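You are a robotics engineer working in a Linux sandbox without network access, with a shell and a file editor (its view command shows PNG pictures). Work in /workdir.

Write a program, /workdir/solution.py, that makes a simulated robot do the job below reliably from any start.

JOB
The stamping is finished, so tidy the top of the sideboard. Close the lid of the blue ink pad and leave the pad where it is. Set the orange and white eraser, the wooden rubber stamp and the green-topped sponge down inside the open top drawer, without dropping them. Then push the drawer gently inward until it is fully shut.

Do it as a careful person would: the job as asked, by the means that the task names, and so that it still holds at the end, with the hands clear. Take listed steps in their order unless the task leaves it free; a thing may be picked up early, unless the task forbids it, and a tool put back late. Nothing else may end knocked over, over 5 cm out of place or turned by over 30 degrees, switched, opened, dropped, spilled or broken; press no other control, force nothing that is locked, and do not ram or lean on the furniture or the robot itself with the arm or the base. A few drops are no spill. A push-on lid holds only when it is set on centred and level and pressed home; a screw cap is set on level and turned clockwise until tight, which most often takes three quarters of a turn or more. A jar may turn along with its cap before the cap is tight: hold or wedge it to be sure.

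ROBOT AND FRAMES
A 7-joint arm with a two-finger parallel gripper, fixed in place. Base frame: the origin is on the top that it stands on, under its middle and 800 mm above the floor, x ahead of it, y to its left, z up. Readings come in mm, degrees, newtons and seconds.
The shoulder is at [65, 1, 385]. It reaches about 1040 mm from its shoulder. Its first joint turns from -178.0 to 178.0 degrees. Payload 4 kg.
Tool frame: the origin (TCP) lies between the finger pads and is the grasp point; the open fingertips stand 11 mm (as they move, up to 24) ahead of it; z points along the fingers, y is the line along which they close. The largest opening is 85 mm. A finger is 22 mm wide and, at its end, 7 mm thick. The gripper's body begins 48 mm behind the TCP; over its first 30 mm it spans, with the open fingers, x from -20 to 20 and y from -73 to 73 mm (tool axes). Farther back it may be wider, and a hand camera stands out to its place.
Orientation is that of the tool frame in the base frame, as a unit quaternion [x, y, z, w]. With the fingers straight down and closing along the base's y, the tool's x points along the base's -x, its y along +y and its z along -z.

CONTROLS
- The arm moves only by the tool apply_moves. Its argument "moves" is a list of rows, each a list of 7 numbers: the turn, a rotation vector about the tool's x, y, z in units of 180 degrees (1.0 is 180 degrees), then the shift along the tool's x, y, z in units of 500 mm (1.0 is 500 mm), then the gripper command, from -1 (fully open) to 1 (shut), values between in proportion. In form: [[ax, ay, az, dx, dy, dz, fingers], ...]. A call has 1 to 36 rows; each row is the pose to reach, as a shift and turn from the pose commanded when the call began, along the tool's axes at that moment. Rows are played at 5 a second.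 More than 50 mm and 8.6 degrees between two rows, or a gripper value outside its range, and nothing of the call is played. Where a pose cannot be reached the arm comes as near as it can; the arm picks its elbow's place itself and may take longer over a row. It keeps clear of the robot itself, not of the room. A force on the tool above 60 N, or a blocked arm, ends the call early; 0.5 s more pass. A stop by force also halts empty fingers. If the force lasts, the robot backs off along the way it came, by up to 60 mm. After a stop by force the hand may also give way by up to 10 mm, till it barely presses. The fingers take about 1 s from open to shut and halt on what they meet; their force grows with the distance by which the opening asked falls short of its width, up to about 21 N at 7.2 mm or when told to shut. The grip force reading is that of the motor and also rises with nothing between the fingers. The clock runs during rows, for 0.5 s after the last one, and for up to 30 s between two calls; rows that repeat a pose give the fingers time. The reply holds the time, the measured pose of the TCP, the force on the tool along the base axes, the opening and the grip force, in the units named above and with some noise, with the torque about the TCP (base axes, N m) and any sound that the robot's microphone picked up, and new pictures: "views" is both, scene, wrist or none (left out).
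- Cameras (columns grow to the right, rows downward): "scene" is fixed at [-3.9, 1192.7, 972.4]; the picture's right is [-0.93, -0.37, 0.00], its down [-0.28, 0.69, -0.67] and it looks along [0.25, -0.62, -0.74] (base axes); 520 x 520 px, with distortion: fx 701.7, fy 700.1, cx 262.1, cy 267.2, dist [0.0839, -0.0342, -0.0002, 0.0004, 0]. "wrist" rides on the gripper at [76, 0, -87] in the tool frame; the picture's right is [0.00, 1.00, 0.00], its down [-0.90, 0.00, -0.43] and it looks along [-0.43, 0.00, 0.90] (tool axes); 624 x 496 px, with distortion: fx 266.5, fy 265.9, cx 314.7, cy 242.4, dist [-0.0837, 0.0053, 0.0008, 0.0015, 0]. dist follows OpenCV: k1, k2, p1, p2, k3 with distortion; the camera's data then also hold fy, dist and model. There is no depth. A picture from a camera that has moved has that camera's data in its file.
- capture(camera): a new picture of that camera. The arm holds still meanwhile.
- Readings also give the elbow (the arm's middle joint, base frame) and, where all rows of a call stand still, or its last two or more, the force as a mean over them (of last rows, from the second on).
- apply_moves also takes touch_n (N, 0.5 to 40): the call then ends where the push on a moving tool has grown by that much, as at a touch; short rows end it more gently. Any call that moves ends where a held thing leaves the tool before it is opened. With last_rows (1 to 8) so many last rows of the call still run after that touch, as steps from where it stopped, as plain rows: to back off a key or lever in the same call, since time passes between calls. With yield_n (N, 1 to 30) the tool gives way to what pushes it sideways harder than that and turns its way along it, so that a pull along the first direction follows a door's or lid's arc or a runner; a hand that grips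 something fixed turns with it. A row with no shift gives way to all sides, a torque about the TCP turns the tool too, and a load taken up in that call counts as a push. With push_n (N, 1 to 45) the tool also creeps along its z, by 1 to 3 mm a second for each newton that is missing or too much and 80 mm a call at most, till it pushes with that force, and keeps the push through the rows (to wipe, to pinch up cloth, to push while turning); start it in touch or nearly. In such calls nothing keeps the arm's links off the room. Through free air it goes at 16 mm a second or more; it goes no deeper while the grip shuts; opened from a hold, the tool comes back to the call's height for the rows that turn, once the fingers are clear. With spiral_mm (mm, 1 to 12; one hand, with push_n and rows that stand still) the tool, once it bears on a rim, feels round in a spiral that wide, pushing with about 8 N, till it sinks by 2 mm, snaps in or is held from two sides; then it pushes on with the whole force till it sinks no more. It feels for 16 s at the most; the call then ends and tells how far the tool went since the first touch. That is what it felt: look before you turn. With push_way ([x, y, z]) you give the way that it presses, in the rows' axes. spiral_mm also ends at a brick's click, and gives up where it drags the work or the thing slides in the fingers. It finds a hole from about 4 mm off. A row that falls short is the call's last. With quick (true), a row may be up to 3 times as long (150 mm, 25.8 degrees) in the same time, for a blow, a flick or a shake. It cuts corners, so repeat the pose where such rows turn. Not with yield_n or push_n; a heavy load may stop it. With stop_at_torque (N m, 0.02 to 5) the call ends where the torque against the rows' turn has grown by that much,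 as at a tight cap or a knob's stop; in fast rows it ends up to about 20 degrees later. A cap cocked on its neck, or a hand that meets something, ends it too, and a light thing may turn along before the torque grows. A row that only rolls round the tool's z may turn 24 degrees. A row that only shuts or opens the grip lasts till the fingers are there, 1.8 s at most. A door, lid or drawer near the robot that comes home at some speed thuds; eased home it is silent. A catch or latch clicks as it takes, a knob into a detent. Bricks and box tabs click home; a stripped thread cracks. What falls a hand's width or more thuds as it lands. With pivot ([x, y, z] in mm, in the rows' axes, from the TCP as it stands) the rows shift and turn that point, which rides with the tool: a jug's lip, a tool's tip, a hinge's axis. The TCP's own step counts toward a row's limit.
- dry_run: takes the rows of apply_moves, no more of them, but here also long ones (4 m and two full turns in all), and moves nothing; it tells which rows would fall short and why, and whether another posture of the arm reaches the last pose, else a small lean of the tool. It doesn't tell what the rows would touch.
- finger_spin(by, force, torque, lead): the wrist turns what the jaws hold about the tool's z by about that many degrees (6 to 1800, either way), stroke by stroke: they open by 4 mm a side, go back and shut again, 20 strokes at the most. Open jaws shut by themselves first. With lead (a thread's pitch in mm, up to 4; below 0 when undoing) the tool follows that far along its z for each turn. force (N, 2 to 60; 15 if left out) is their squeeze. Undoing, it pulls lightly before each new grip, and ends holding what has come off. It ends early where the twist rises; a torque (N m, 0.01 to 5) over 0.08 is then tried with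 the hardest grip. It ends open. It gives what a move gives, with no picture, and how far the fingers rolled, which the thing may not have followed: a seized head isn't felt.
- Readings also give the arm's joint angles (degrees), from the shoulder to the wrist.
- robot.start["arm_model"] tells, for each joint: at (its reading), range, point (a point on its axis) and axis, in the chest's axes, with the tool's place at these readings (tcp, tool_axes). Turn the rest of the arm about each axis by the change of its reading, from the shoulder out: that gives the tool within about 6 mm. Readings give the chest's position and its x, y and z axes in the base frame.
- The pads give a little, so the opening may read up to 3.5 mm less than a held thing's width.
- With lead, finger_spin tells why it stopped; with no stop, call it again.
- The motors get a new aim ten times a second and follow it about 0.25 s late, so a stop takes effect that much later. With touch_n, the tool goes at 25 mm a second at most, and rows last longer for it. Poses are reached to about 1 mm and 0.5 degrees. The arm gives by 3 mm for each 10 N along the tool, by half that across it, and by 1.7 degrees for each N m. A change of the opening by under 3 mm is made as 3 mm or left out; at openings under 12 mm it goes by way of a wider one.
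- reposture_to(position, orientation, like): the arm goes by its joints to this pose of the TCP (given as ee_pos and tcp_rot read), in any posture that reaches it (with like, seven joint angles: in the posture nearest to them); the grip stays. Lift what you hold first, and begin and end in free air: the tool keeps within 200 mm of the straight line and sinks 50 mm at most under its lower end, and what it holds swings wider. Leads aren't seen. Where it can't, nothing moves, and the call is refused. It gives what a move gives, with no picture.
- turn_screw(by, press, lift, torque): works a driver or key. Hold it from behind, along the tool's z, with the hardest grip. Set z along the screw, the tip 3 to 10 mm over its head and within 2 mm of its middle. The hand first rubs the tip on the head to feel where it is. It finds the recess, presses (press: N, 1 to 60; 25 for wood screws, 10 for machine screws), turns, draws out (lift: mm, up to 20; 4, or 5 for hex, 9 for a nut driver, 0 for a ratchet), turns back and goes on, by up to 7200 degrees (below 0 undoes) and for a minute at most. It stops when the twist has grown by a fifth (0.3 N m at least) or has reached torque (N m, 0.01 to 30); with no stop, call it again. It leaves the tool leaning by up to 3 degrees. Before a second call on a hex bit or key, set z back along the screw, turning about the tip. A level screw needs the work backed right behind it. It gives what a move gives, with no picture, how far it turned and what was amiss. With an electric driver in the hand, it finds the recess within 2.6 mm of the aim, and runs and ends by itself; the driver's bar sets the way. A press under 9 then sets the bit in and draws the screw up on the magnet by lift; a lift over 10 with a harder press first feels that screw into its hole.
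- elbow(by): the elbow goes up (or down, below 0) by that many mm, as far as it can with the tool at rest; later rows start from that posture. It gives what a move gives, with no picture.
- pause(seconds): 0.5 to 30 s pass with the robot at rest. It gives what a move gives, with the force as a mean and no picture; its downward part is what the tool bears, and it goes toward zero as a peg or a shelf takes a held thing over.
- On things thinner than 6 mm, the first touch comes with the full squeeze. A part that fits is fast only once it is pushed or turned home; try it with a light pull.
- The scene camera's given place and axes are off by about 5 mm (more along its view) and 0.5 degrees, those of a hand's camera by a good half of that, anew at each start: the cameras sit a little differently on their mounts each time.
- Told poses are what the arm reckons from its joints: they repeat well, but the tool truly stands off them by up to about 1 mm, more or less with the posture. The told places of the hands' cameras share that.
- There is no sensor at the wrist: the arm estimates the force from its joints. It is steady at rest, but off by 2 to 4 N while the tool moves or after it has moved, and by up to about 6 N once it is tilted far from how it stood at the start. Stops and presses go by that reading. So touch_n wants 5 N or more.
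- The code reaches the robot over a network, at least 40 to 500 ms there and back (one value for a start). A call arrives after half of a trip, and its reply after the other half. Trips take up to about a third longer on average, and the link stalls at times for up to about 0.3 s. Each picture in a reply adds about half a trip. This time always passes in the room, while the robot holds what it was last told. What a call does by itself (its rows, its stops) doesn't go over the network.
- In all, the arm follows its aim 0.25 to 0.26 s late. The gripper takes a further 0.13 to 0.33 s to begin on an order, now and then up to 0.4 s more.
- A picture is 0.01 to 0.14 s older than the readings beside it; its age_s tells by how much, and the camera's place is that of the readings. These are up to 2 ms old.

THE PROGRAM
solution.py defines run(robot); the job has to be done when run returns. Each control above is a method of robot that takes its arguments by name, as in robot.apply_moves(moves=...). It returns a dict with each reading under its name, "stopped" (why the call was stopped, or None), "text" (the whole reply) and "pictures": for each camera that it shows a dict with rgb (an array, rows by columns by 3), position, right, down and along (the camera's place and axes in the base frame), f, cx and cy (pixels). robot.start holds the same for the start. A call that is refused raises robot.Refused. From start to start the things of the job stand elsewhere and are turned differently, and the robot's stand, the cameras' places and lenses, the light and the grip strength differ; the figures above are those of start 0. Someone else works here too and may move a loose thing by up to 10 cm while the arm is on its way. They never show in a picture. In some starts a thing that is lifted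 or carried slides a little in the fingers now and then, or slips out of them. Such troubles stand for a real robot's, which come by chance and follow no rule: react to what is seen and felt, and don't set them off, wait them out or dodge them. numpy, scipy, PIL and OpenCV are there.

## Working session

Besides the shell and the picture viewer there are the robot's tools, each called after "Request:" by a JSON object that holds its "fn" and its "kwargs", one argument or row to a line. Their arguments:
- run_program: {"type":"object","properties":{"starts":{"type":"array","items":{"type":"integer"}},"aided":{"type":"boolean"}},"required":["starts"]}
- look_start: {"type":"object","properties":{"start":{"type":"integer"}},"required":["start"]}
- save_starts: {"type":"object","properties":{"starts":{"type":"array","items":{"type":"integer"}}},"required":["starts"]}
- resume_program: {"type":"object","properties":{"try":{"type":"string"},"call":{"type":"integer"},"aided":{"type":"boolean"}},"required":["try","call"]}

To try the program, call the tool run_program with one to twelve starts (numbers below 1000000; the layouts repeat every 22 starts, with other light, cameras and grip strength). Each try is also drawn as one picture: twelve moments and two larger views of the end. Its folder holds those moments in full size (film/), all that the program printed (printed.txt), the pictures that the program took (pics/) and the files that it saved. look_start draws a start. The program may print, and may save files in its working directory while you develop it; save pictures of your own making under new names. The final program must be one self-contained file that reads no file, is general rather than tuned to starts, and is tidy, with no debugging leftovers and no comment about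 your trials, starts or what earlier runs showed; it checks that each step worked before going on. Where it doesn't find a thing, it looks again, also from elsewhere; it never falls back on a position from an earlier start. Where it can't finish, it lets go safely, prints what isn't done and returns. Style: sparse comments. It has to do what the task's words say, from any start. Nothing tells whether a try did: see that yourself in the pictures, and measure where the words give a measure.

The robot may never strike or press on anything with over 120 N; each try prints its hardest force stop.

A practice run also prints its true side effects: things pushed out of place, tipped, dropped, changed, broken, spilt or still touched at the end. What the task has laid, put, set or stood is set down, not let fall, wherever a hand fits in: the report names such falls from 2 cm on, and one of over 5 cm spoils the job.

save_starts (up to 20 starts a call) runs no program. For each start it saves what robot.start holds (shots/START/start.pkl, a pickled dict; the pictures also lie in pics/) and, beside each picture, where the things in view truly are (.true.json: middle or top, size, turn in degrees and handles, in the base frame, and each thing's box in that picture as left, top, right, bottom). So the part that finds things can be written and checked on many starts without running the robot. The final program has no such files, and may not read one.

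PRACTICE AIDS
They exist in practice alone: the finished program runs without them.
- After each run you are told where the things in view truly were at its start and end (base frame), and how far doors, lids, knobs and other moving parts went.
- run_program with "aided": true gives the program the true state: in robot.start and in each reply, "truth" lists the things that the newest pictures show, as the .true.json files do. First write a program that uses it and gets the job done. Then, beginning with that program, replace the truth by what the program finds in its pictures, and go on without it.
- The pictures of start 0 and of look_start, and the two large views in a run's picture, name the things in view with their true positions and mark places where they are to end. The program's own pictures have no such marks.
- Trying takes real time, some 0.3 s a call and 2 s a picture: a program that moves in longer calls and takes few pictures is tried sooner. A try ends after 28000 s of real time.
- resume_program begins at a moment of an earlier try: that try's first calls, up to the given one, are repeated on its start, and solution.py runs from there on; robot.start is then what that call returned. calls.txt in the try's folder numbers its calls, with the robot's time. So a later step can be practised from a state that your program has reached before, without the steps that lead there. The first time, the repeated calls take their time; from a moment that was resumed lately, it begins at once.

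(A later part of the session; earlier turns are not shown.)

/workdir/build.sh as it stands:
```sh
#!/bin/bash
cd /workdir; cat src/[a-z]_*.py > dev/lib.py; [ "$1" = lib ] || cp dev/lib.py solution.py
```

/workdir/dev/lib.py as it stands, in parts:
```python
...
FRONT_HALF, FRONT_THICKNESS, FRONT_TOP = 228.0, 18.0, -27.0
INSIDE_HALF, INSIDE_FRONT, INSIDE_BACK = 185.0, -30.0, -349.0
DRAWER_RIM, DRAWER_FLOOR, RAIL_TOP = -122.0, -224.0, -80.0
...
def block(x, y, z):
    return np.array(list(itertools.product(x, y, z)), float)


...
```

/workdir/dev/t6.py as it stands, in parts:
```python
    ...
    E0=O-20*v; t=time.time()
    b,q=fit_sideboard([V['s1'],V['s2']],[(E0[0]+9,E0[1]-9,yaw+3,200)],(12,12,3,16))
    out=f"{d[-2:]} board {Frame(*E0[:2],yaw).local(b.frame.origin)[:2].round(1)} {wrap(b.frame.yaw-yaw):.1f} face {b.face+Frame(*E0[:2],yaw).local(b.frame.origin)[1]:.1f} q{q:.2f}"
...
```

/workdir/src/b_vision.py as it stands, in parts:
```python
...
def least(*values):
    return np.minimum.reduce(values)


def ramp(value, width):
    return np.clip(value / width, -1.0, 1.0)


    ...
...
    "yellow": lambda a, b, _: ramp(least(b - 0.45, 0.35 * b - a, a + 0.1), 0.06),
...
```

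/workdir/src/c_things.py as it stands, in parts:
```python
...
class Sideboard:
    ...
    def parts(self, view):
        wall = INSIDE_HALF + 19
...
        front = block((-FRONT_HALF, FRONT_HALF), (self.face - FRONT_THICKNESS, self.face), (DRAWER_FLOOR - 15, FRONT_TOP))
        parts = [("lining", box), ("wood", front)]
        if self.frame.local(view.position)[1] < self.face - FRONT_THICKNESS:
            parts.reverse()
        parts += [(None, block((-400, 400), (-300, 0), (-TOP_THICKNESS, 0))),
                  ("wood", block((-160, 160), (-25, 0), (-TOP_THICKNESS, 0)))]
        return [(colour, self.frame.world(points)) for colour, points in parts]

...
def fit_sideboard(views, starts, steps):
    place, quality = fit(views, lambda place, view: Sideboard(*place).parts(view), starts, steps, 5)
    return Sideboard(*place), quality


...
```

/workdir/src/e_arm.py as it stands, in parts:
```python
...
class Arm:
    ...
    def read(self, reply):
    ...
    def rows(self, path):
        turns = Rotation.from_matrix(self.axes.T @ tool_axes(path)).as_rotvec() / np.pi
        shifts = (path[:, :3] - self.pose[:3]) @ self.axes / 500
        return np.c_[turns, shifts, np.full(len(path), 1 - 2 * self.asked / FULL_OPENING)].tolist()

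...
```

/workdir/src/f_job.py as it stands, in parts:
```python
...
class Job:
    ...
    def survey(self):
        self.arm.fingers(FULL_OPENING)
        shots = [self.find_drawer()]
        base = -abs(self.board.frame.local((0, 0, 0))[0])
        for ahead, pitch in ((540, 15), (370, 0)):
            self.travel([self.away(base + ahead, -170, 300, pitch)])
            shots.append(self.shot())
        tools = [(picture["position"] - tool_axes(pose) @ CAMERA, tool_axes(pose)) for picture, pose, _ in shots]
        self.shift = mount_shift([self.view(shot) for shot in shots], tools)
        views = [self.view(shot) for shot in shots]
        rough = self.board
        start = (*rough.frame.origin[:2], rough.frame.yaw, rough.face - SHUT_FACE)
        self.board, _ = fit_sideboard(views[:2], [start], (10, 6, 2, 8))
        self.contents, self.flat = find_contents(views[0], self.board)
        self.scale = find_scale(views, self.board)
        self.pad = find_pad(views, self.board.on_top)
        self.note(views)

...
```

```bash
cd /workdir; python - <<'E'
s=open('src/b_vision.py').read()
s=s.replace('''"orange": lambda a, b, v: ramp(least(a - 0.42, b - 0.28, (v + 1.3) / 4), 0.05),''','''"orange": lambda a, b, v: ramp(np.maximum(least(a - 0.42, b - 0.28, (v + 1.3) / 4),
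                                              least(np.exp(v) * np.expm1(a) - 0.45, a - b, b - 0.03, v - 0.25)), 0.05),''')
open('src/b_vision.py','w').write(s)
s=open('src/e_arm.py').read()
s=s.replace('''        shifts = (path''','''        for before, after in zip(turns, turns[1:]):
            if np.linalg.norm(after - before) > 1:
                after *= 1 - 2 / np.linalg.norm(after)
        shifts = (path''')
open('src/e_arm.py','w').write(s)
s=open('src/c_things.py').read()
s=s.replace('''        parts = [("lining", box), ("wood", front)]
''','''        rails = [("lining", block((side * (INSIDE_HALF + 2), side * (INSIDE_HALF + 10)), (0, self.face - FRONT_THICKNESS),
                                  (DRAWER_RIM, RAIL_TOP - 4))) for side in (1, -1)]
        parts = [*rails, ("lining", box), ("wood", front)]
''')
open('src/c_things.py','w').write(s)
s=open('src/f_job.py').read()
s=s.replace("fit_sideboard(views[:2], [start]","fit_sideboard(views[:1], [start]")
open('src/f_job.py','w').write(s)
E
./build.sh; cd dev; sed -i "s/fit_sideboard(\[V\['s1'\],V\['s2'\]\]/fit_sideboard([V['s1']]/" t6.py; python t6.py | grep -v board | cut -c1-75 > /tmp/a;  python t6.py | grep board | cut -c1-50 | paste - /tmp/a
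```

```text
45 board [-2.4  0.8] -0.1 face 210.3 q0.67 | pad [	    era [-2.6  0.3] 0 q0.78 era None sta [-3.6  0.5] 0 q0.97 sta [-1.4 -0.3
46 board [-1.5 -0.8] -0.1 face 208.2 q0.68 | pad [	    era [ 0.9 -0.4] -4 q0.75 era [ 0.9 -0.6] -3 q0.86 sta [-0.6 -0.3] 2 q0.
47 board [-0.4  0.8] 0.3 face 212.8 q0.72 | pad [0	    era [-0.6  3.3] 3 q0.81 era [-0.6  3.7] 3 q0.86 sta [0.1 5.2] 1 q0.84 s
49 board [-1.3  0.3] 0.2 face 209.8 q0.67 | pad [2	    era [-1.8  0.6] 1 q0.85 era [-2.6 -0.7] 3 q0.92 sta [-1.7  1.1] 0 q0.83
52 board [ 6.1 -1.9] -0.2 face 208.1 q0.72 | pad [	    era [0.7 0. ] -5 q0.65 era [1. 0.] -2 q0.81 sta [-0.6 -1.8] 0 q0.85 sta
53 board [-0.3 -1.3] 0.5 face 208.7 q0.75 | pad [0	    era [ 0.5 -0.6] 3 q0.66 era [-0.4  0.7] 1 q0.64 sta [-0.1  0.5] 0 q0.70
57 board [ 1.3 -0.3] -0.1 face 208.7 q0.76 | pad [	    era [2.4 0.2] 2 q0.87 era [1.6 0.2] 2 q0.93 sta [ 1.4 -0.5] 3 q0.78 sta
58 board [ 2.9 -1.9] 0.0 face 209.1 q0.73 | pad [-	    era [4.6 3.7] 2 q0.65 era [0.3 2. ] 4 q0.89 sta [1.5 1.7] 1 q0.76 sta [
59 board [ 3.2 -0. ] 0.2 face 210.0 q0.75 | pad [-	    era [ 2.5 -2. ] -4 q0.82 era [ 1.8 -2.2] -4 q0.91 sta [ 3.1 -0. ] 1 q0.
61 board [-3.4 -1.1] -0.4 face 208.4 q0.74 | pad [	    era [-1.9  1.5] -1 q0.81 era [-2.1  1. ] -2 q0.75 sta [-1.9 -0.3] -1 q0
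62 board [2.2 1.9] 0.4 face 211.9 q0.75 | pad [ 0.	    era [3.6 1.9] -1 q0.80 era [0.7 1.4] -1 q0.82 sta [1.8 2.9] 1 q0.70 sta
63 board [0.4 1.5] 0.3 face 211.0 q0.72 | pad [2. 	    era [-0.2  3.3] -2 q0.67 era [0.2 2.5] 1 q0.60 sta None sta None spo [0
```

Request:
{"fn": "run_program", "kwargs": {
  "starts": [100]
}}

```text
start 100: the program ran to its end; ended at 218 s after 105 calls; force stops 0; side effects: none; picture: runs/009_start100/film.png
truly, at the start (base frame, mm): ink pad lid middle [477.0, -144.0, 40.0], turned to 110.2 degrees (shut 0.0, open 180.0); eraser middle [273.0, -7.0, 6.0], turned -3.0 degrees; top sideboard drawer inside top [550.0, 147.0, -224.0], turned 180.0 degrees; rubber stamp middle [681.0, -121.0, 39.0], turned 97.0 degrees; sponge middle [548.0, 25.0, 16.0]; top sideboard drawer middle [550.0, 205.0, -170.0], slid to 220.0 (shut 0.0, open 308.0); ink pad middle [477.0, -90.0, 6.0], turned 90.0 degrees; tumbler middle [387.0, -200.0, 46.0], turned 180.0 degrees; letter scale tare button middle [805.0, 76.0, 19.0], slid to -0.0 (shut 0.0, open 2.0); letter scale middle [860.0, -10.0, 9.0], turned 180.0 degrees; mug middle [247.0, -190.0, 48.0], turned 150.0 degrees
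truly, at the end (base frame, mm): ink pad lid middle [477.0, -90.0, 13.0], turned to -0.0 degrees (shut 0.0, open 180.0); top sideboard drawer middle [550.0, -15.0, -170.0], slid to -0.0 (shut 0.0, open 308.0); letter scale tare button middle [805.0, 76.0, 19.0], slid to -0.0 (shut 0.0, open 2.0); ink pad middle [477.0, -90.0, 6.0], turned 90.0 degrees; letter scale middle [860.0, -10.0, 9.0], turned 180.0 degrees; tumbler middle [387.0, -200.0, 46.0], turned 180.0 degrees
truly, parts that move: ink pad lid turns from 0 (shut) to 180 (open) degrees: 110.2 at the start, -0 to 110.2 on the way, -0 at the end; top sideboard drawer slides from 0 (shut) to 308 (open) mm: 220 at the start, -0 to 220 on the way, -0 at the end; letter scale tare button slides from 0 (shut) to 2 (open) mm: -0 at the start, -0 to -0 on the way, -0 at the end; middle sideboard drawer slides from 0 (shut) to 308 (open) mm: 0 at the start, 0 to 0 on the way, 0 at the end; desk lamp switch slides from 0 (shut) to 2 (open) mm: -0 at the start, -0 to -0 on the way, -0 at the end; left sideboard door turns from 0 (shut) to 108 (open) degrees: 0 at the start, 0 to 0 on the way, 0 at the end
survey [550. 129.   0.] 359.9 211 ['eraser', 'stamp', 'sponge'] 2
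pad 110.0 0.9 [ 0.4 -1.5  0. ]
lid True [ 0.5  0.6 -0.2 -0.1  0.1  0.2]
pad 0.0 0.95 [ 0.4 -0.8  0. ]
eraser q 0.91 (np.float64(0.9), array([ 0.2, -0.2,  0. ])) pitch -12.0 skew 0 w 22.0
eraser grip 22.0
eraser to [  -6.  133. -196.] -96
down [ 0.7 -0.5 -0.2  0.3  0.1  0.1] 22.0
eraser in drawer [  -5.  139. -224.] 0.79
stamp q 0.9 (np.float64(0.86), array([ 0.5, -0.5,  0. ])) pitch 0.0 skew 0 w 32.0
stamp grip 30.8
stamp to [ -60.  125. -162.] -66
down [ 1.1  0.4 -0.2  0.1  0.2  0.1] 30.8
stamp in drawer [ -60.  131. -224.] 0.5
sponge q 0.94 (np.float64(0.94), array([ 0. , -1.2,  0. ])) pitch 0.0 skew 0 w 60.0
sponge grip 22.3
sponge to [  81.   89. -196.] 39
down [ 0.9  1.3  8.5  0.  -0.  -0.4] 21.6
sponge in drawer [  80.   93. -224.] 0.76
drawer None -12.2 click
```

```bash
cd /workdir; wc -l src/*.py; cat build.sh; ls runs | tail -20
```

```text
  133 src/a_head.py
  186 src/b_vision.py
  267 src/c_things.py
  252 src/d_plan.py
   65 src/e_arm.py
  354 src/f_job.py
 1257 total
#!/bin/bash
cd /workdir; cat src/[a-z]_*.py > dev/lib.py; [ "$1" = lib ] || cp dev/lib.py solution.py
003_start16
004_start0
005_start45
005_start46
005_start47
005_start49
005_start52
005_start53
005_start57
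005_start58
005_start59
005_start61
005_start62
005_start63
006_start100
007_start100
009_start100
```

```bash
cd /workdir; cat src/a_head.py src/b_vision.py
```

```text
"""Tidy the sideboard: shut the ink pad, set three things down in the drawer, shut the drawer.

Lengths are in mm, angles in degrees. A tool pose is (x, y, z, yaw, pitch, roll): with pitch and
roll at zero the fingers point down and the tool's x (the camera's side) points along yaw.
"""
import functools
import itertools

import cv2
import numpy as np
from scipy.spatial.transform import Rotation

UP = np.array([0.0, 0.0, 1.0])
FULL_OPENING = 85.0
ROOM_FLOOR = -800.0
FAR = 3000.0

# The sideboard, in its own frame: x along the front edge of the top, from the drawer's middle,
# y outward from that edge. The drawer's y values count from the outer face of its front.
TOP_DEPTH, TOP_THICKNESS = 417.0, 25.0
SHUT_FACE = -10.0
FRONT_HALF, FRONT_THICKNESS, FRONT_TOP = 228.0, 18.0, -27.0
INSIDE_HALF, INSIDE_FRONT, INSIDE_BACK = 185.0, -30.0, -349.0
DRAWER_RIM, DRAWER_FLOOR, RAIL_TOP = -122.0, -224.0, -80.0

PAD_SIZE = (110.0, 72.0, 12.0)
HINGE_HEIGHT, LID_THICKNESS = 8.0, 7.0
CUP_RADIUS, CUP_HEIGHT = 39.0, 93.0
SCALE_SIZE = (170.0, 220.0, 18.0)


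class Setback(Exception):
    """A step did not go as planned."""


def wrap(angle):
    return (angle + 180.0) % 360.0 - 180.0


def heading(vector):
    return np.degrees(np.arctan2(vector[1], vector[0]))


def turn(axis, angle):
    c, s = np.cos(np.radians(angle)), np.sin(np.radians(angle))
    return np.array({"x": [[1, 0, 0], [0, c, -s], [0, s, c]],
                     "y": [[c, 0, s], [0, 1, 0], [-s, 0, c]],
                     "z": [[c, -s, 0], [s, c, 0], [0, 0, 1]]}[axis])


def tool_axes(poses):
    angles = np.asarray(poses, float)[..., 3:] * (1, -1, 1) + (0, 0, 180)
    return Rotation.from_euler("ZYX", angles.reshape(-1, 3), degrees=True).as_matrix().reshape(*angles.shape, 3)


def block(x, y, z):
    return np.array(list(itertools.product(x, y, z)), float)


def drum(radius, heights, sides=12):
    angles = np.linspace(0, 2 * np.pi, sides, endpoint=False)
    return np.array([(radius * np.cos(a), radius * np.sin(a), z) for z in heights for a in angles])


def lattice(xs, ys, z):
    x, y = np.meshgrid(xs, ys)
    return np.dstack([x, y, np.full(x.shape, z)])


def ball(radius, height):
    return np.concatenate([drum(radius * np.cos(a), [height + radius * np.sin(a)], 16)
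                           for a in np.radians(np.arange(-75, 76, 25))])


def rounded(length, width, heights, cut):
    x, y = length / 2, width / 2
    return np.r_[block((-x, x), (cut - y, y - cut), heights), block((cut - x, x - cut), (-y, y), heights)]


class Frame:
    """An upright frame: an origin and a turn about the vertical."""

    def __init__(self, x, y, yaw, z=0.0):
        self.origin, self.yaw, self.axes = np.array([x, y, z], float), yaw, turn("z", yaw)

    def world(self, points):
        return np.asarray(points, float) @ self.axes.T + self.origin

    def local(self, points):
        return (np.asarray(points, float) - self.origin) @ self.axes


class Solid:
    """An upright box in a frame, grown sideways by a radius."""

    def __init__(self, frame, low, high, radius=0.0):
        self.frame, self.low, self.high, self.radius = frame, np.array(low, float), np.array(high, float), radius

    def distance(self, points):
        local = self.frame.local(points)
        x, y, z = np.moveaxis(np.maximum(self.low - local, local - self.high), -1, 0)
        side = corner_distance(x, y) - self.radius
        return corner_distance(side, z)


def corner_distance(a, b):
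    return np.where((a > 0) & (b > 0), np.hypot(a, b), np.maximum(a, b))


def post(frame, x, y, top, radius=0.0):
    """A solid that reaches all the way down, so that what clears it can also come down from above."""
    return Solid(frame, (x[0], y[0], -FAR), (x[-1], y[-1], top), radius)


def fingertip(opening):
    """How far the fingertips stand ahead of the TCP."""
    return np.sqrt(57.5 ** 2 - (opening / 2 - 5.5) ** 2) - 33.0


def knuckle_reach(opening):
    return max(63.0 + 7.0 * opening / FULL_OPENING, opening / 2 + 30.0)


def finger_parts(opening):
    """Convex parts of the fingers and the palm in the tool frame."""
    half, tip, knuckle = opening / 2, fingertip(opening), knuckle_reach(opening)
    outline = [(half, tip - 37), (half + 9, tip - 35), (half + 31, tip - 48), (knuckle, -68),
               (knuckle, -92), (8, -80)]
    finger = [block((-11, 11), (half, half + 7.5), (tip - 38, tip)),
              np.array([(x, y, z) for x in (-19, 19) for y, z in outline])]
    return finger + [part * (1, -1, 1) for part in finger] + [block((-20, 20), (-38, 38), (-85, -52))]


# ---------------------------------------------------------------- pictures

def least(*values):
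    return np.minimum.reduce(values)


def ramp(value, width):
    return np.clip(value / width, -1.0, 1.0)


# Scores from -1 to 1, of a = log(red / green), b = log(green / blue) and the log brightness
# relative to the sideboard's wood.
COLOURS = {
    "wood": lambda a, b, _: ramp(least(a - 0.9 * b - 0.02, a - 0.05), 0.04),
    "beech": lambda a, b, v: ramp(least(b - 0.95 * a, b - 0.2, a - 0.14, a - 0.35 * b, 0.6 - a, (v + 1.2) / 8), 0.04),
    "orange": lambda a, b, v: ramp(np.maximum(least(a - 0.42, b - 0.28, (v + 1.3) / 4),
                                              least(np.exp(v) * np.expm1(a) - 0.45, a - b, b - 0.03, v - 0.25)), 0.05),
    "yellow": lambda a, b, _: ramp(least(b - 0.45, 0.35 * b - a, a + 0.1), 0.06),
    "green": lambda a, b, _: ramp(least(-a - 0.1, b - a - 0.3), 0.08),
    "felt": lambda a, b, _: ramp(least(-b - 0.27, a - 0.5 * b), 0.08),
    "blue": lambda a, b, _: ramp(-b - 0.25, 0.1),
    "black": lambda a, b, v: ramp(least(0.04 + 0.1 * np.clip(0.4 - v, 0, 1) - a - b, b + 0.3), 0.05),
    "white": lambda a, b, v: ramp(least(0.09 - np.hypot(a, b), (v - 0.15) / 4), 0.04),
    "glossy white": lambda a, b, v: ramp(least(0.12 - np.hypot(a, b), (v - 0.8) / 4), 0.04),
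    "lining": lambda a, b, v: ramp(np.maximum(least(0.075 - np.hypot(a, b), v / 4), b - 0.6), 0.04),
}


def log_colours(rgb):
    logs = np.log(cv2.GaussianBlur(rgb.astype(np.float32), (0, 0), 0.8) + 4.0)
    return logs[..., 0] - logs[..., 1], logs[..., 1] - logs[..., 2], logs[..., 1]


def white_point(rgb):
    """The colour cast, from the brightest of the nearly neutral pixels."""
    a, b, value = log_colours(rgb)
    neutral = (np.hypot(a - 0.04, b - 0.06) < 0.22) & (rgb.max(axis=2) < 250)
    if not neutral.any():
        return 0.0, 0.0
    bright = neutral & (value >= np.percentile(value[neutral], 92))
    return float(np.median(a[bright])), float(np.median(b[bright]))


def sample(image, pixels):
    pixels = np.asarray(pixels, np.float32)
    return cv2.remap(image, pixels[..., 0], pixels[..., 1], cv2.INTER_LINEAR)


class View:
    """A picture without distortion, with its camera and the pixels that show the room."""

    def __init__(self, picture, white, shift=(0.0, 0.0, 0.0), hidden=(), zoom=1.0):
        self.axes = np.array([picture[key] for key in ("right", "down", "along")], float)
        self.position = np.array(picture["position"], float) + np.asarray(shift) @ self.axes
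        rgb = np.asarray(picture["rgb"])
        lens = np.array([[picture["f"], 0, picture["cx"]], [0, picture.get("fy", picture["f"]), picture["cy"]], [0, 0, 1]])
        self.size = np.round(np.array(rgb.shape[1::-1]) * 1.2 * zoom).astype(int)
        self.focal, self.centre = picture["f"] * zoom, self.size / 2.0
        ideal = np.array([[self.focal, 0, self.centre[0]], [0, self.focal, self.centre[1]], [0, 0, 1]])
        lookup = cv2.initUndistortRectifyMap(lens, np.array(picture.get("dist", [0] * 5), float), None, ideal,
                                             tuple(self.size), cv2.CV_32FC1)
        if zoom < 1:
            rgb = cv2.GaussianBlur(rgb, (0, 0), 0.4 / zoom)
        self.rgb = cv2.remap(rgb, *lookup, cv2.INTER_LINEAR, borderMode=cv2.BORDER_REPLICATE)
        self.clear = cv2.remap(np.ones(rgb.shape[:2], np.uint8), *lookup, cv2.INTER_NEAREST)
        self.hide(hidden)
        a, b, value = log_colours(self.rgb)
        a, b = a - white[0], b - white[1]
        wood = (COLOURS["wood"](a, b, value) > 0.5) & (self.clear > 0)
        self.logs = a, b, value - np.median(value[wood] if wood.sum() > 200 else value)
        self.scores = {}

    def hide(self, parts):
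        mask = np.zeros_like(self.clear)
        for points in parts:
            self.fill(mask, points, 1)
        self.clear[cv2.dilate(mask, np.ones((7, 7), np.uint8)) > 0] = 0
        self.scores = {}

    def score(self, colour):
        if colour not in self.scores:
            self.scores[colour] = (COLOURS[colour](*self.logs) * self.clear).astype(np.float32)
        return self.scores[colour]

    def pixels(self, points):
        local = (points - self.position) @ self.axes.T
        return local[..., :2] / np.maximum(local[..., 2:], 20.0) * self.focal + self.centre

    def point(self, pixels, height):
        """Where the rays through these pixels meet a level plane."""
        flat = (np.asarray(pixels, float) - self.centre) / self.focal
        rays = flat @ self.axes[:2] + self.axes[2]
        return self.position + rays * (height - self.position[2]) / np.minimum(rays[..., 2:], -1e-3)

    def flattened(self, grid):
        """The slopes of the log brightness over a grid of points, and which of the points are seen."""
        pixels = self.pixels(grid)
        value = sample(self.logs[2], pixels)
        return cv2.Sobel(value, -1, 1, 0) / 8, cv2.Sobel(value, -1, 0, 1) / 8, sample(self.clear, pixels)

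    def fill(self, canvas, points, value, corner=(0, 0)):
        outline = cv2.convexHull(np.round((self.pixels(points) - corner) * 8).astype(np.int32))
        cv2.fillConvexPoly(canvas, outline, value, cv2.LINE_8, 3)

    def match(self, parts):
        """Summed colour score under the parts, painted in their order, and the pixels seen of them."""
        pixels = self.pixels(np.concatenate([points for _, points in parts]))
        x0, y0 = np.maximum(pixels.min(axis=0), 0).astype(int)
        x1, y1 = np.minimum(pixels.max(axis=0) + 2, self.size).astype(int)
        if x1 <= x0 or y1 <= y0:
            return 0.0, 0.0
        colours = list(dict.fromkeys(colour for colour, _ in parts))
        labels = np.zeros((y1 - y0, x1 - x0), np.uint8)
        for colour, points in parts:
            self.fill(labels, points, colours.index(colour) + 1, (x0, y0))
        labels *= self.clear[y0:y1, x0:x1]
        scores = [self.score(colour)[y0:y1, x0:x1][labels == k + 1] for k, colour in enumerate(colours) if colour]
        return float(sum(score.sum() for score in scores)), sum(len(score) for score in scores)

    def blobs(self, colour, height, least_area):
        """Middles of the patches of a colour on a level plane, largest first."""
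        mask = cv2.morphologyEx((self.score(colour) > 0).astype(np.uint8), cv2.MORPH_OPEN, np.ones((3, 3), np.uint8))
        _, _, stats, middles = cv2.connectedComponentsWithStats(mask)
        points = self.point(middles[1:], height)
        areas = stats[1:, cv2.CC_STAT_AREA] * ((points - self.position) @ self.axes[2] / self.focal) ** 2
        return [points[k] for k in np.argsort(-areas) if areas[k] > least_area]


def climb(gain, start, steps, halvings):
    """Pattern search for a maximum."""
    best, steps = np.array(start, float), np.array(steps, float)
    value = gain(best)
    for _ in range(halvings + 1):
        for _ in range(12):
            before = value
            for step in np.diag(steps)[steps != 0]:
                for trial in (best + step, best - step):
                    result = gain(trial)
                    if result > value:
                        best, value = trial, result
                        break
            if value == before:
                break
        steps = steps / 2
    return best, value


def fit(views, paint, starts, steps, halvings=4):
    """The parameters at which paint(parameters, view) suits the views best, and how well (1 is perfect)."""
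    def gain(parameters):
        return sum(view.match(paint(parameters, view))[0] for view in views)

    rough = max((climb(gain, start, steps, 1) for start in starts), key=lambda found: found[1])[0]
    best, value = climb(gain, rough, np.array(steps) / 2, halvings - 1)
    return best, value / max(sum(view.match(paint(best, view))[1] for view in views), 60.0)


def far_first(parts, view):
    return sorted(parts, key=lambda part: (part[0] is not None, -np.linalg.norm(part[1].mean(axis=0) - view.position)))


def mount_shift(views, tools):
    """The hand camera's true offset along its own axes, from the edges of the open finger pads."""
    half = FULL_OPENING / 2 + 0.2
    near, far, end = 9.2, -12.8, 11.3
    edges = [((near, half + 0.6, 9), (near, half + 0.6, -23)), ((near, half + 7.3, 9), (near, half + 7.3, -23)),
             ((near, half + 2, end), (near, half + 6, end)), ((near - 3, half, end), (far + 3, half, end)),
             ((far, half, 8), (far, half, -11))]
    lines = np.array([np.linspace(*edge, 10) * (1, side, 1) for edge in edges for side in (1, -1)])
    view, (position, axes) = views[0], tools[0]
    lines = lines @ axes.T + position
    along = view.pixels(lines[:, -1]) - view.pixels(lines[:, 0])
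    normals = (along[:, ::-1] * (1, -1) / np.linalg.norm(along, axis=1, keepdims=True))[:, None]
    images = [cv2.GaussianBlur(np.log(v.rgb.astype(np.float32) + 10), (0, 0), 0.9) for v in views]

    def gain(shift):
        pixels = view.pixels(lines - shift @ view.axes)
        steps = [np.linalg.norm(sample(image, pixels + normals) - sample(image, pixels - normals), axis=-1)
                 for image in images]
        return np.sqrt(steps).mean() - 2e-4 * shift @ shift

    grid = np.array(list(itertools.product(np.arange(-7, 7.1, 1), np.arange(-7, 7.1, 1), (-6, -3, 0, 3, 6))))
    starts = grid[np.argsort([-gain(shift) for shift in grid])[:6]]
    return max((climb(gain, start, (0.6, 0.6, 1.5), 3) for start in starts), key=lambda found: found[1])[0]
```

```bash
cd /workdir; cat src/c_things.py
```

```text
# ---------------------------------------------------------------- what is in the room

class Rest:
    """One way in which a thing can lie, with its grips as (point, the tool's yaw, width)."""

    def __init__(self, parts, tipped=0.0, grips=None, firm=True):
        parts = [(colour, points @ turn("x", tipped).T) for colour, points in parts]
        corners = np.concatenate([points for _, points in parts])
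        low, high = corners.min(axis=0), corners.max(axis=0)
        foot = np.r_[(low + high)[:2] / 2, low[2]]
        self.parts = [(colour, points - foot) for colour, points in parts]
        self.size = length, width, height = high - low
        self.firm = firm
        self.grips = grips or [((x, 0.0, height / 2), 0.0, width) for x in length * np.array([0, -0.15, 0.15, -0.29, 0.29])]
        if not grips and length < 70:
            self.grips.append(((0.0, 0.0, height / 2), 90.0, length))


def eraser_parts(width, height):
    across = (-width / 2, width / 2)
    return [(None, block((-31, -28), across, (0, height))), ("orange", block((-28, 10), across, (0, height))),
            (None, block((10, 31), across, (0, height - 2))), ("white", block((10, 31), across, (height - 2, height)))]


SPONGE = [("yellow", rounded(90, 60, (0, 23), 4)), ("green", rounded(90, 60, (24, 32), 4))]
STAMP = [(None, rounded(58, 28, (0, 4), 2)), ("beech", rounded(60, 30, (4, 20), 2)),
         ("beech", drum(8, (20, 48))), ("beech", ball(16, 61))]

SEEN = 0.4

# For each thing: its telling colours, the height at which they show, and the ways it can lie.
THINGS = {
    "eraser": (("orange",), 8, [Rest(eraser_parts(22, 12)), Rest(eraser_parts(12, 22))]),
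    "stamp": (("beech",), 35, [Rest(STAMP, 0, [((0.0, 0.0, 61.0), angle, 32.0) for angle in range(0, 180, 30)]),
                               Rest(STAMP, 90, [((0.0, 26.0, 18.0), 90.0, 61.0), ((0.0, -22.0, 16.0), 90.0, 32.0)])]),
    "sponge": (("green", "yellow"), 28, [Rest(SPONGE, tipped, firm=False) for tipped in (0, 90, 180)]),
}


class Thing:
    def __init__(self, name, rest, frame, quality=1.0):
        self.name, self.rest, self.frame, self.quality = name, rest, frame, quality

    def parts(self):
        return [(colour, self.frame.world(points)) for colour, points in self.rest.parts]

    def solids(self):
        return [post(self.frame, *np.sort(points[:, :2], axis=0).T, points[:, 2].max()) for _, points in self.rest.parts]


def fit_thing(name, rest, views, starts, floor, steps=(8, 8, 16)):
    def paint(place, view):
        return far_first(Thing(name, rest, Frame(*place, floor)).parts(), view)

    place, quality = fit(views, paint, starts, steps)
    thing = Thing(name, rest, Frame(*place, floor))
    thing.quality = quality * explained(thing, views)
    return thing


def explained(thing, views):
    """The share of the thing's colours round it that its outline covers."""
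    inside = around = 0
    for view in views:
        patch = np.logical_or.reduce([view.score(colour) > 0.5 for colour in THINGS[thing.name][0]])
        outline = np.zeros_like(view.clear)
        for _, points in thing.parts():
            view.fill(outline, points, 1)
        reach = int(12 * view.focal / np.linalg.norm(thing.frame.origin - view.position)) + 2
        inside += np.count_nonzero(patch & (cv2.dilate(outline, np.ones((3, 3), np.uint8)) > 0))
        around += np.count_nonzero(patch & (cv2.dilate(outline, np.ones((2 * reach + 1,) * 2, np.uint8)) > 0))
    return inside / max(around, 1)


def find_thing(name, views, floor, allowed):
    """The best match for a thing that lies on a level floor where allowed(point) holds, or None."""
    colours, height, rests = THINGS[name]
    spots = []
    for view in views:
        for point in view.blobs(colours[0], floor + height, 100)[:6]:
            if allowed(point) and all(np.linalg.norm(point - spot) > 30 for spot in spots):
                spots.append(point)
    found = []
    for rest in rests:
        for spot in spots[:8]:
            thing = fit_thing(name, rest, views, [(*spot[:2], yaw) for yaw in range(0, 360, 45)], floor)
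            thing.quality *= 1.0 if rest is rests[0] else 0.9
            found += [thing] if allowed(thing.frame.origin) else []
        if found and max(thing.quality for thing in found) > 0.75:
            break
    best = max(found, key=lambda thing: thing.quality, default=None)
    return best if best and best.quality > SEEN else None


def follow(thing, views):
    """The thing fitted anew from where it was, or None if it is not there."""
    x, y, floor = thing.frame.origin
    seen = fit_thing(thing.name, thing.rest, views, [(x, y, thing.frame.yaw)], floor, (4, 4, 8))
    near = np.linalg.norm(seen.frame.origin - thing.frame.origin) < 14 and abs(seen.frame.yaw - thing.frame.yaw) < 20
    return seen if near and seen.quality > SEEN else None


class Pad:
    """The ink pad; its frame's y points from the hinge to the front."""

    def __init__(self, x, y, yaw, angle):
        self.frame, self.angle = Frame(x, y, yaw), angle
        self.hinge = np.array([0, -PAD_SIZE[1] / 2, HINGE_HEIGHT])

    def on_lid(self, points, angle=None):
        return self.frame.world(np.asarray(points) @ turn("x", self.angle if angle is None else angle).T + self.hinge)

    def parts(self, view):
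        x, y = PAD_SIZE[0] / 2, PAD_SIZE[1] / 2
        body = [("black", self.frame.world(block((-x, x), (-y, y), (0, 9)))),
                ("felt", self.frame.world(block((4 - x, x - 4), (4 - y, y - 4), (9,))))]
        return body + [("black", self.on_lid(block((-x, x), (0, 2 * y), (0, LID_THICKNESS))))]

    def solids(self):
        parts = [self.frame.local(points) for _, points in self.parts(None)]
        return [post(self.frame, *np.sort(points[:, :2], axis=0).T, points[:, 2].max()) for points in parts]


def fit_pad(views, starts, steps=(8, 8, 12, 12)):
    place, quality = fit(views, lambda place, view: Pad(*place).parts(view), starts, steps)
    return Pad(*place), quality


def find_pad(views, allowed):
    spots = [point for view in views for point in view.blobs("felt", 9, 1500)[:2] if allowed(point)]
    starts = [(*spot[:2], yaw, 100) for spot in spots for yaw in range(0, 360, 30)]
    if not starts:
        return None
    pad, quality = fit_pad(views, starts)
    return pad if quality > 0.55 else None


class Sideboard:
    def __init__(self, x, y, yaw, pulled):
        self.frame, self.face = Frame(x, y, yaw), SHUT_FACE + pulled

    def parts(self, view):
        wall = INSIDE_HALF + 19
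        box = block((-wall, wall), (max(self.face - 290, -90), self.face - 14), (DRAWER_FLOOR, DRAWER_RIM))
        front = block((-FRONT_HALF, FRONT_HALF), (self.face - FRONT_THICKNESS, self.face), (DRAWER_FLOOR - 15, FRONT_TOP))
        rails = [("lining", block((side * (INSIDE_HALF + 2), side * (INSIDE_HALF + 10)), (0, self.face - FRONT_THICKNESS),
                                  (DRAWER_RIM, RAIL_TOP - 4))) for side in (1, -1)]
        parts = [*rails, ("lining", box), ("wood", front)]
        if self.frame.local(view.position)[1] < self.face - FRONT_THICKNESS:
            parts.reverse()
        parts += [(None, block((-400, 400), (-300, 0), (-TOP_THICKNESS, 0))),
                  ("wood", block((-160, 160), (-25, 0), (-TOP_THICKNESS, 0)))]
        return [(colour, self.frame.world(points)) for colour, points in parts]

    def solids(self):
        inner, outside = self.face + INSIDE_FRONT, (-FRONT_HALF, FRONT_HALF)
        return [post(self.frame, (-FAR, FAR), (-FAR, 0), 0),
                post(self.frame, outside, (self.face - FRONT_THICKNESS, self.face), FRONT_TOP),
                post(self.frame, outside, (inner, self.face), DRAWER_RIM),
                post(self.frame, (INSIDE_HALF, FRONT_HALF), (0, self.face), RAIL_TOP),
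                post(self.frame, (-FRONT_HALF, -INSIDE_HALF), (0, self.face), RAIL_TOP)]

    def wall(self):
        return post(self.frame, (-FAR, FAR), (-FAR, -TOP_DEPTH), FAR)

    def setting(self, view):
        """From -1 to 1: whether there is wood where the top should be, and none on the floor before the drawer."""
        top = block(range(-300, 201, 25), range(-380, -10, 25), (0,))
        floor = block(range(-600, 601, 60), self.face + np.arange(60, 600, 60), (ROOM_FLOOR,))
        means = []
        for points in (top, floor):
            pixels = view.pixels(self.frame.world(points))[None]
            means.append(sample(view.score("wood"), pixels).sum() / max(sample(view.clear, pixels).sum(), 5))
        return (means[0] - means[1]) / 2

    def on_top(self, point, margin=0.0):
        x, y, _ = self.frame.local(point)
        return -TOP_DEPTH - margin < y < margin and abs(x) < 700

    def in_drawer(self, point):
        x, y, _ = self.frame.local(point)
        return abs(x) < INSIDE_HALF and INSIDE_BACK < y - self.face < INSIDE_FRONT


def fit_sideboard(views, starts, steps):
    place, quality = fit(views, lambda place, view: Sideboard(*place).parts(view), starts, steps, 5)
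    return Sideboard(*place), quality


def find_sideboards(view):
    """Places where the open drawer may be, the likeliest first: a light lining between the top and a front."""
    found = []
    spots = [spot for spot in view.blobs("lining", DRAWER_RIM - 30, 6000) if 320 < np.hypot(*spot[:2]) < 1000]
    for spot, side in itertools.product(spots[:4], (1, -1)):
        frames = [Frame(*Frame(*spot[:2], yaw).world((0, -60, 0))[:2], yaw) for yaw in range(0, 360, 6)]
        bases = [frame.local((0, 0, 0)) for frame in frames]
        starts = [(*frame.origin[:2], frame.yaw, 200) for frame, base in zip(frames, bases)
                  if -TOP_DEPTH < base[1] < 0 < side * base[0]]
        if starts:
            board, quality = fit_sideboard([view], starts, (30, 30, 6, 0))
            found += [(quality + board.setting(view), board)] if board.on_top((0, 0, 0)) else []
    return [board for rank, board in sorted(found, key=lambda item: -item[0]) if rank > 0.7]


def find_cups(views, board):
    """Solids for mugs and glasses, from the rings of their rims."""
    grid = board.frame.world(lattice(np.arange(-560, 560, 2.0), np.arange(-TOP_DEPTH - 20, 20, 2.0), CUP_HEIGHT))
    x, y, _ = np.moveaxis(lattice(np.arange(-48, 49, 2.0), np.arange(-48, 49, 2.0), 0), -1, 0)
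    ring, angle = np.exp(-((np.hypot(x, y) - CUP_RADIUS) / 2.5) ** 2), np.arctan2(y, x)
    ring /= ring.sum()
    votes = seen = 0
    for view in views:
        gx, gy, clear = view.flattened(grid)
        weight = clear / (gx ** 2 + gy ** 2 + 0.02 ** 2)
        votes += cv2.filter2D((gx ** 2 - gy ** 2) * weight, -1, ring * np.cos(2 * angle))
        votes += cv2.filter2D(2 * gx * gy * weight, -1, ring * np.sin(2 * angle))
        seen += cv2.filter2D(clear.astype(np.float32), -1, ring)
    score = votes / np.maximum(seen, 1.0)
    cups = []
    while score.max() > 0.47:
        row, column = np.unravel_index(score.argmax(), score.shape)
        cv2.circle(score, (int(column), int(row)), int(CUP_RADIUS * 0.9), 0, -1)
        cups.append(cup_solids(grid[row, column], views))
    return cups


def cup_solids(middle, views):
    body, handle = drum(CUP_RADIUS + 4, (0, CUP_HEIGHT + 3), 16), block((60, 70), (-5, 5), (30, 70))
    frames = [Frame(*middle[:2], yaw) for yaw in range(0, 360, 6)]
    scores = [sum(view.match([("blue", frame.world(handle)), (None, frame.world(body))])[0] for view in views)
              for frame in frames]
    frame = frames[np.argmax(scores)]
    solids = [post(frame, (0,), (0,), CUP_HEIGHT + 3, CUP_RADIUS + 3)]
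    return solids + ([post(frame, (0, 64), (0,), CUP_HEIGHT - 8, 9)] if max(scores) > 10 else [])


def find_scale(views, board):
    length, width, height = SCALE_SIZE

    def paint(place, view):
        return [("glossy white", Frame(*place).world(rounded(length, width, (height,), 10)))]

    spots = [spot for view in views for spot in view.blobs("glossy white", height, 6000)[:2] if board.on_top(spot)]
    if not spots:
        return []
    place, quality = fit(views, paint, [(*spot[:2], yaw) for spot in spots for yaw in range(0, 180, 45)], (20, 20, 12))
    return [post(Frame(*place), (-length / 2, length / 2), (-width / 2, width / 2), height + 5)] if quality > 0.5 else []


def find_contents(view, board):
    """Solids for what lies on the drawer's floor: raised things, and flat yellow ones."""
    xs, ys = np.arange(14 - INSIDE_HALF, INSIDE_HALF - 14), np.arange(-10, board.face + INSIDE_FRONT - 20)
    grid = board.frame.world(lattice(xs, ys, DRAWER_FLOOR + 5))
    gx, gy, _ = view.flattened(grid)
    flat = (sample(view.score("yellow"), view.pixels(grid)) > 0).astype(np.uint8)
    flat = cv2.morphologyEx(flat, cv2.MORPH_CLOSE, np.ones((21, 21), np.uint8))
    raised = (np.hypot(gx, gy) > 0.027) & (cv2.dilate(flat, np.ones((11, 11), np.uint8)) == 0)
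    raised = cv2.morphologyEx(raised.astype(np.uint8), cv2.MORPH_CLOSE, np.ones((15, 15), np.uint8))

    def solids(mask, height, halo):
        outlines, _ = cv2.findContours(mask, cv2.RETR_EXTERNAL, cv2.CHAIN_APPROX_SIMPLE)
        boxes = [cv2.minAreaRect(outline) for outline in outlines if cv2.contourArea(outline) > 120]
        return [post(Frame(*board.frame.world((xs[0] + x, ys[0] + y, 0))[:2], board.frame.yaw + yaw),
                     (halo - length / 2, length / 2 - halo), (halo - width / 2, width / 2 - halo), DRAWER_FLOOR + height)
                for (x, y), (length, width), yaw in boxes]

    return solids(raised, 20, 3), solids(flat, 20, 0)
```

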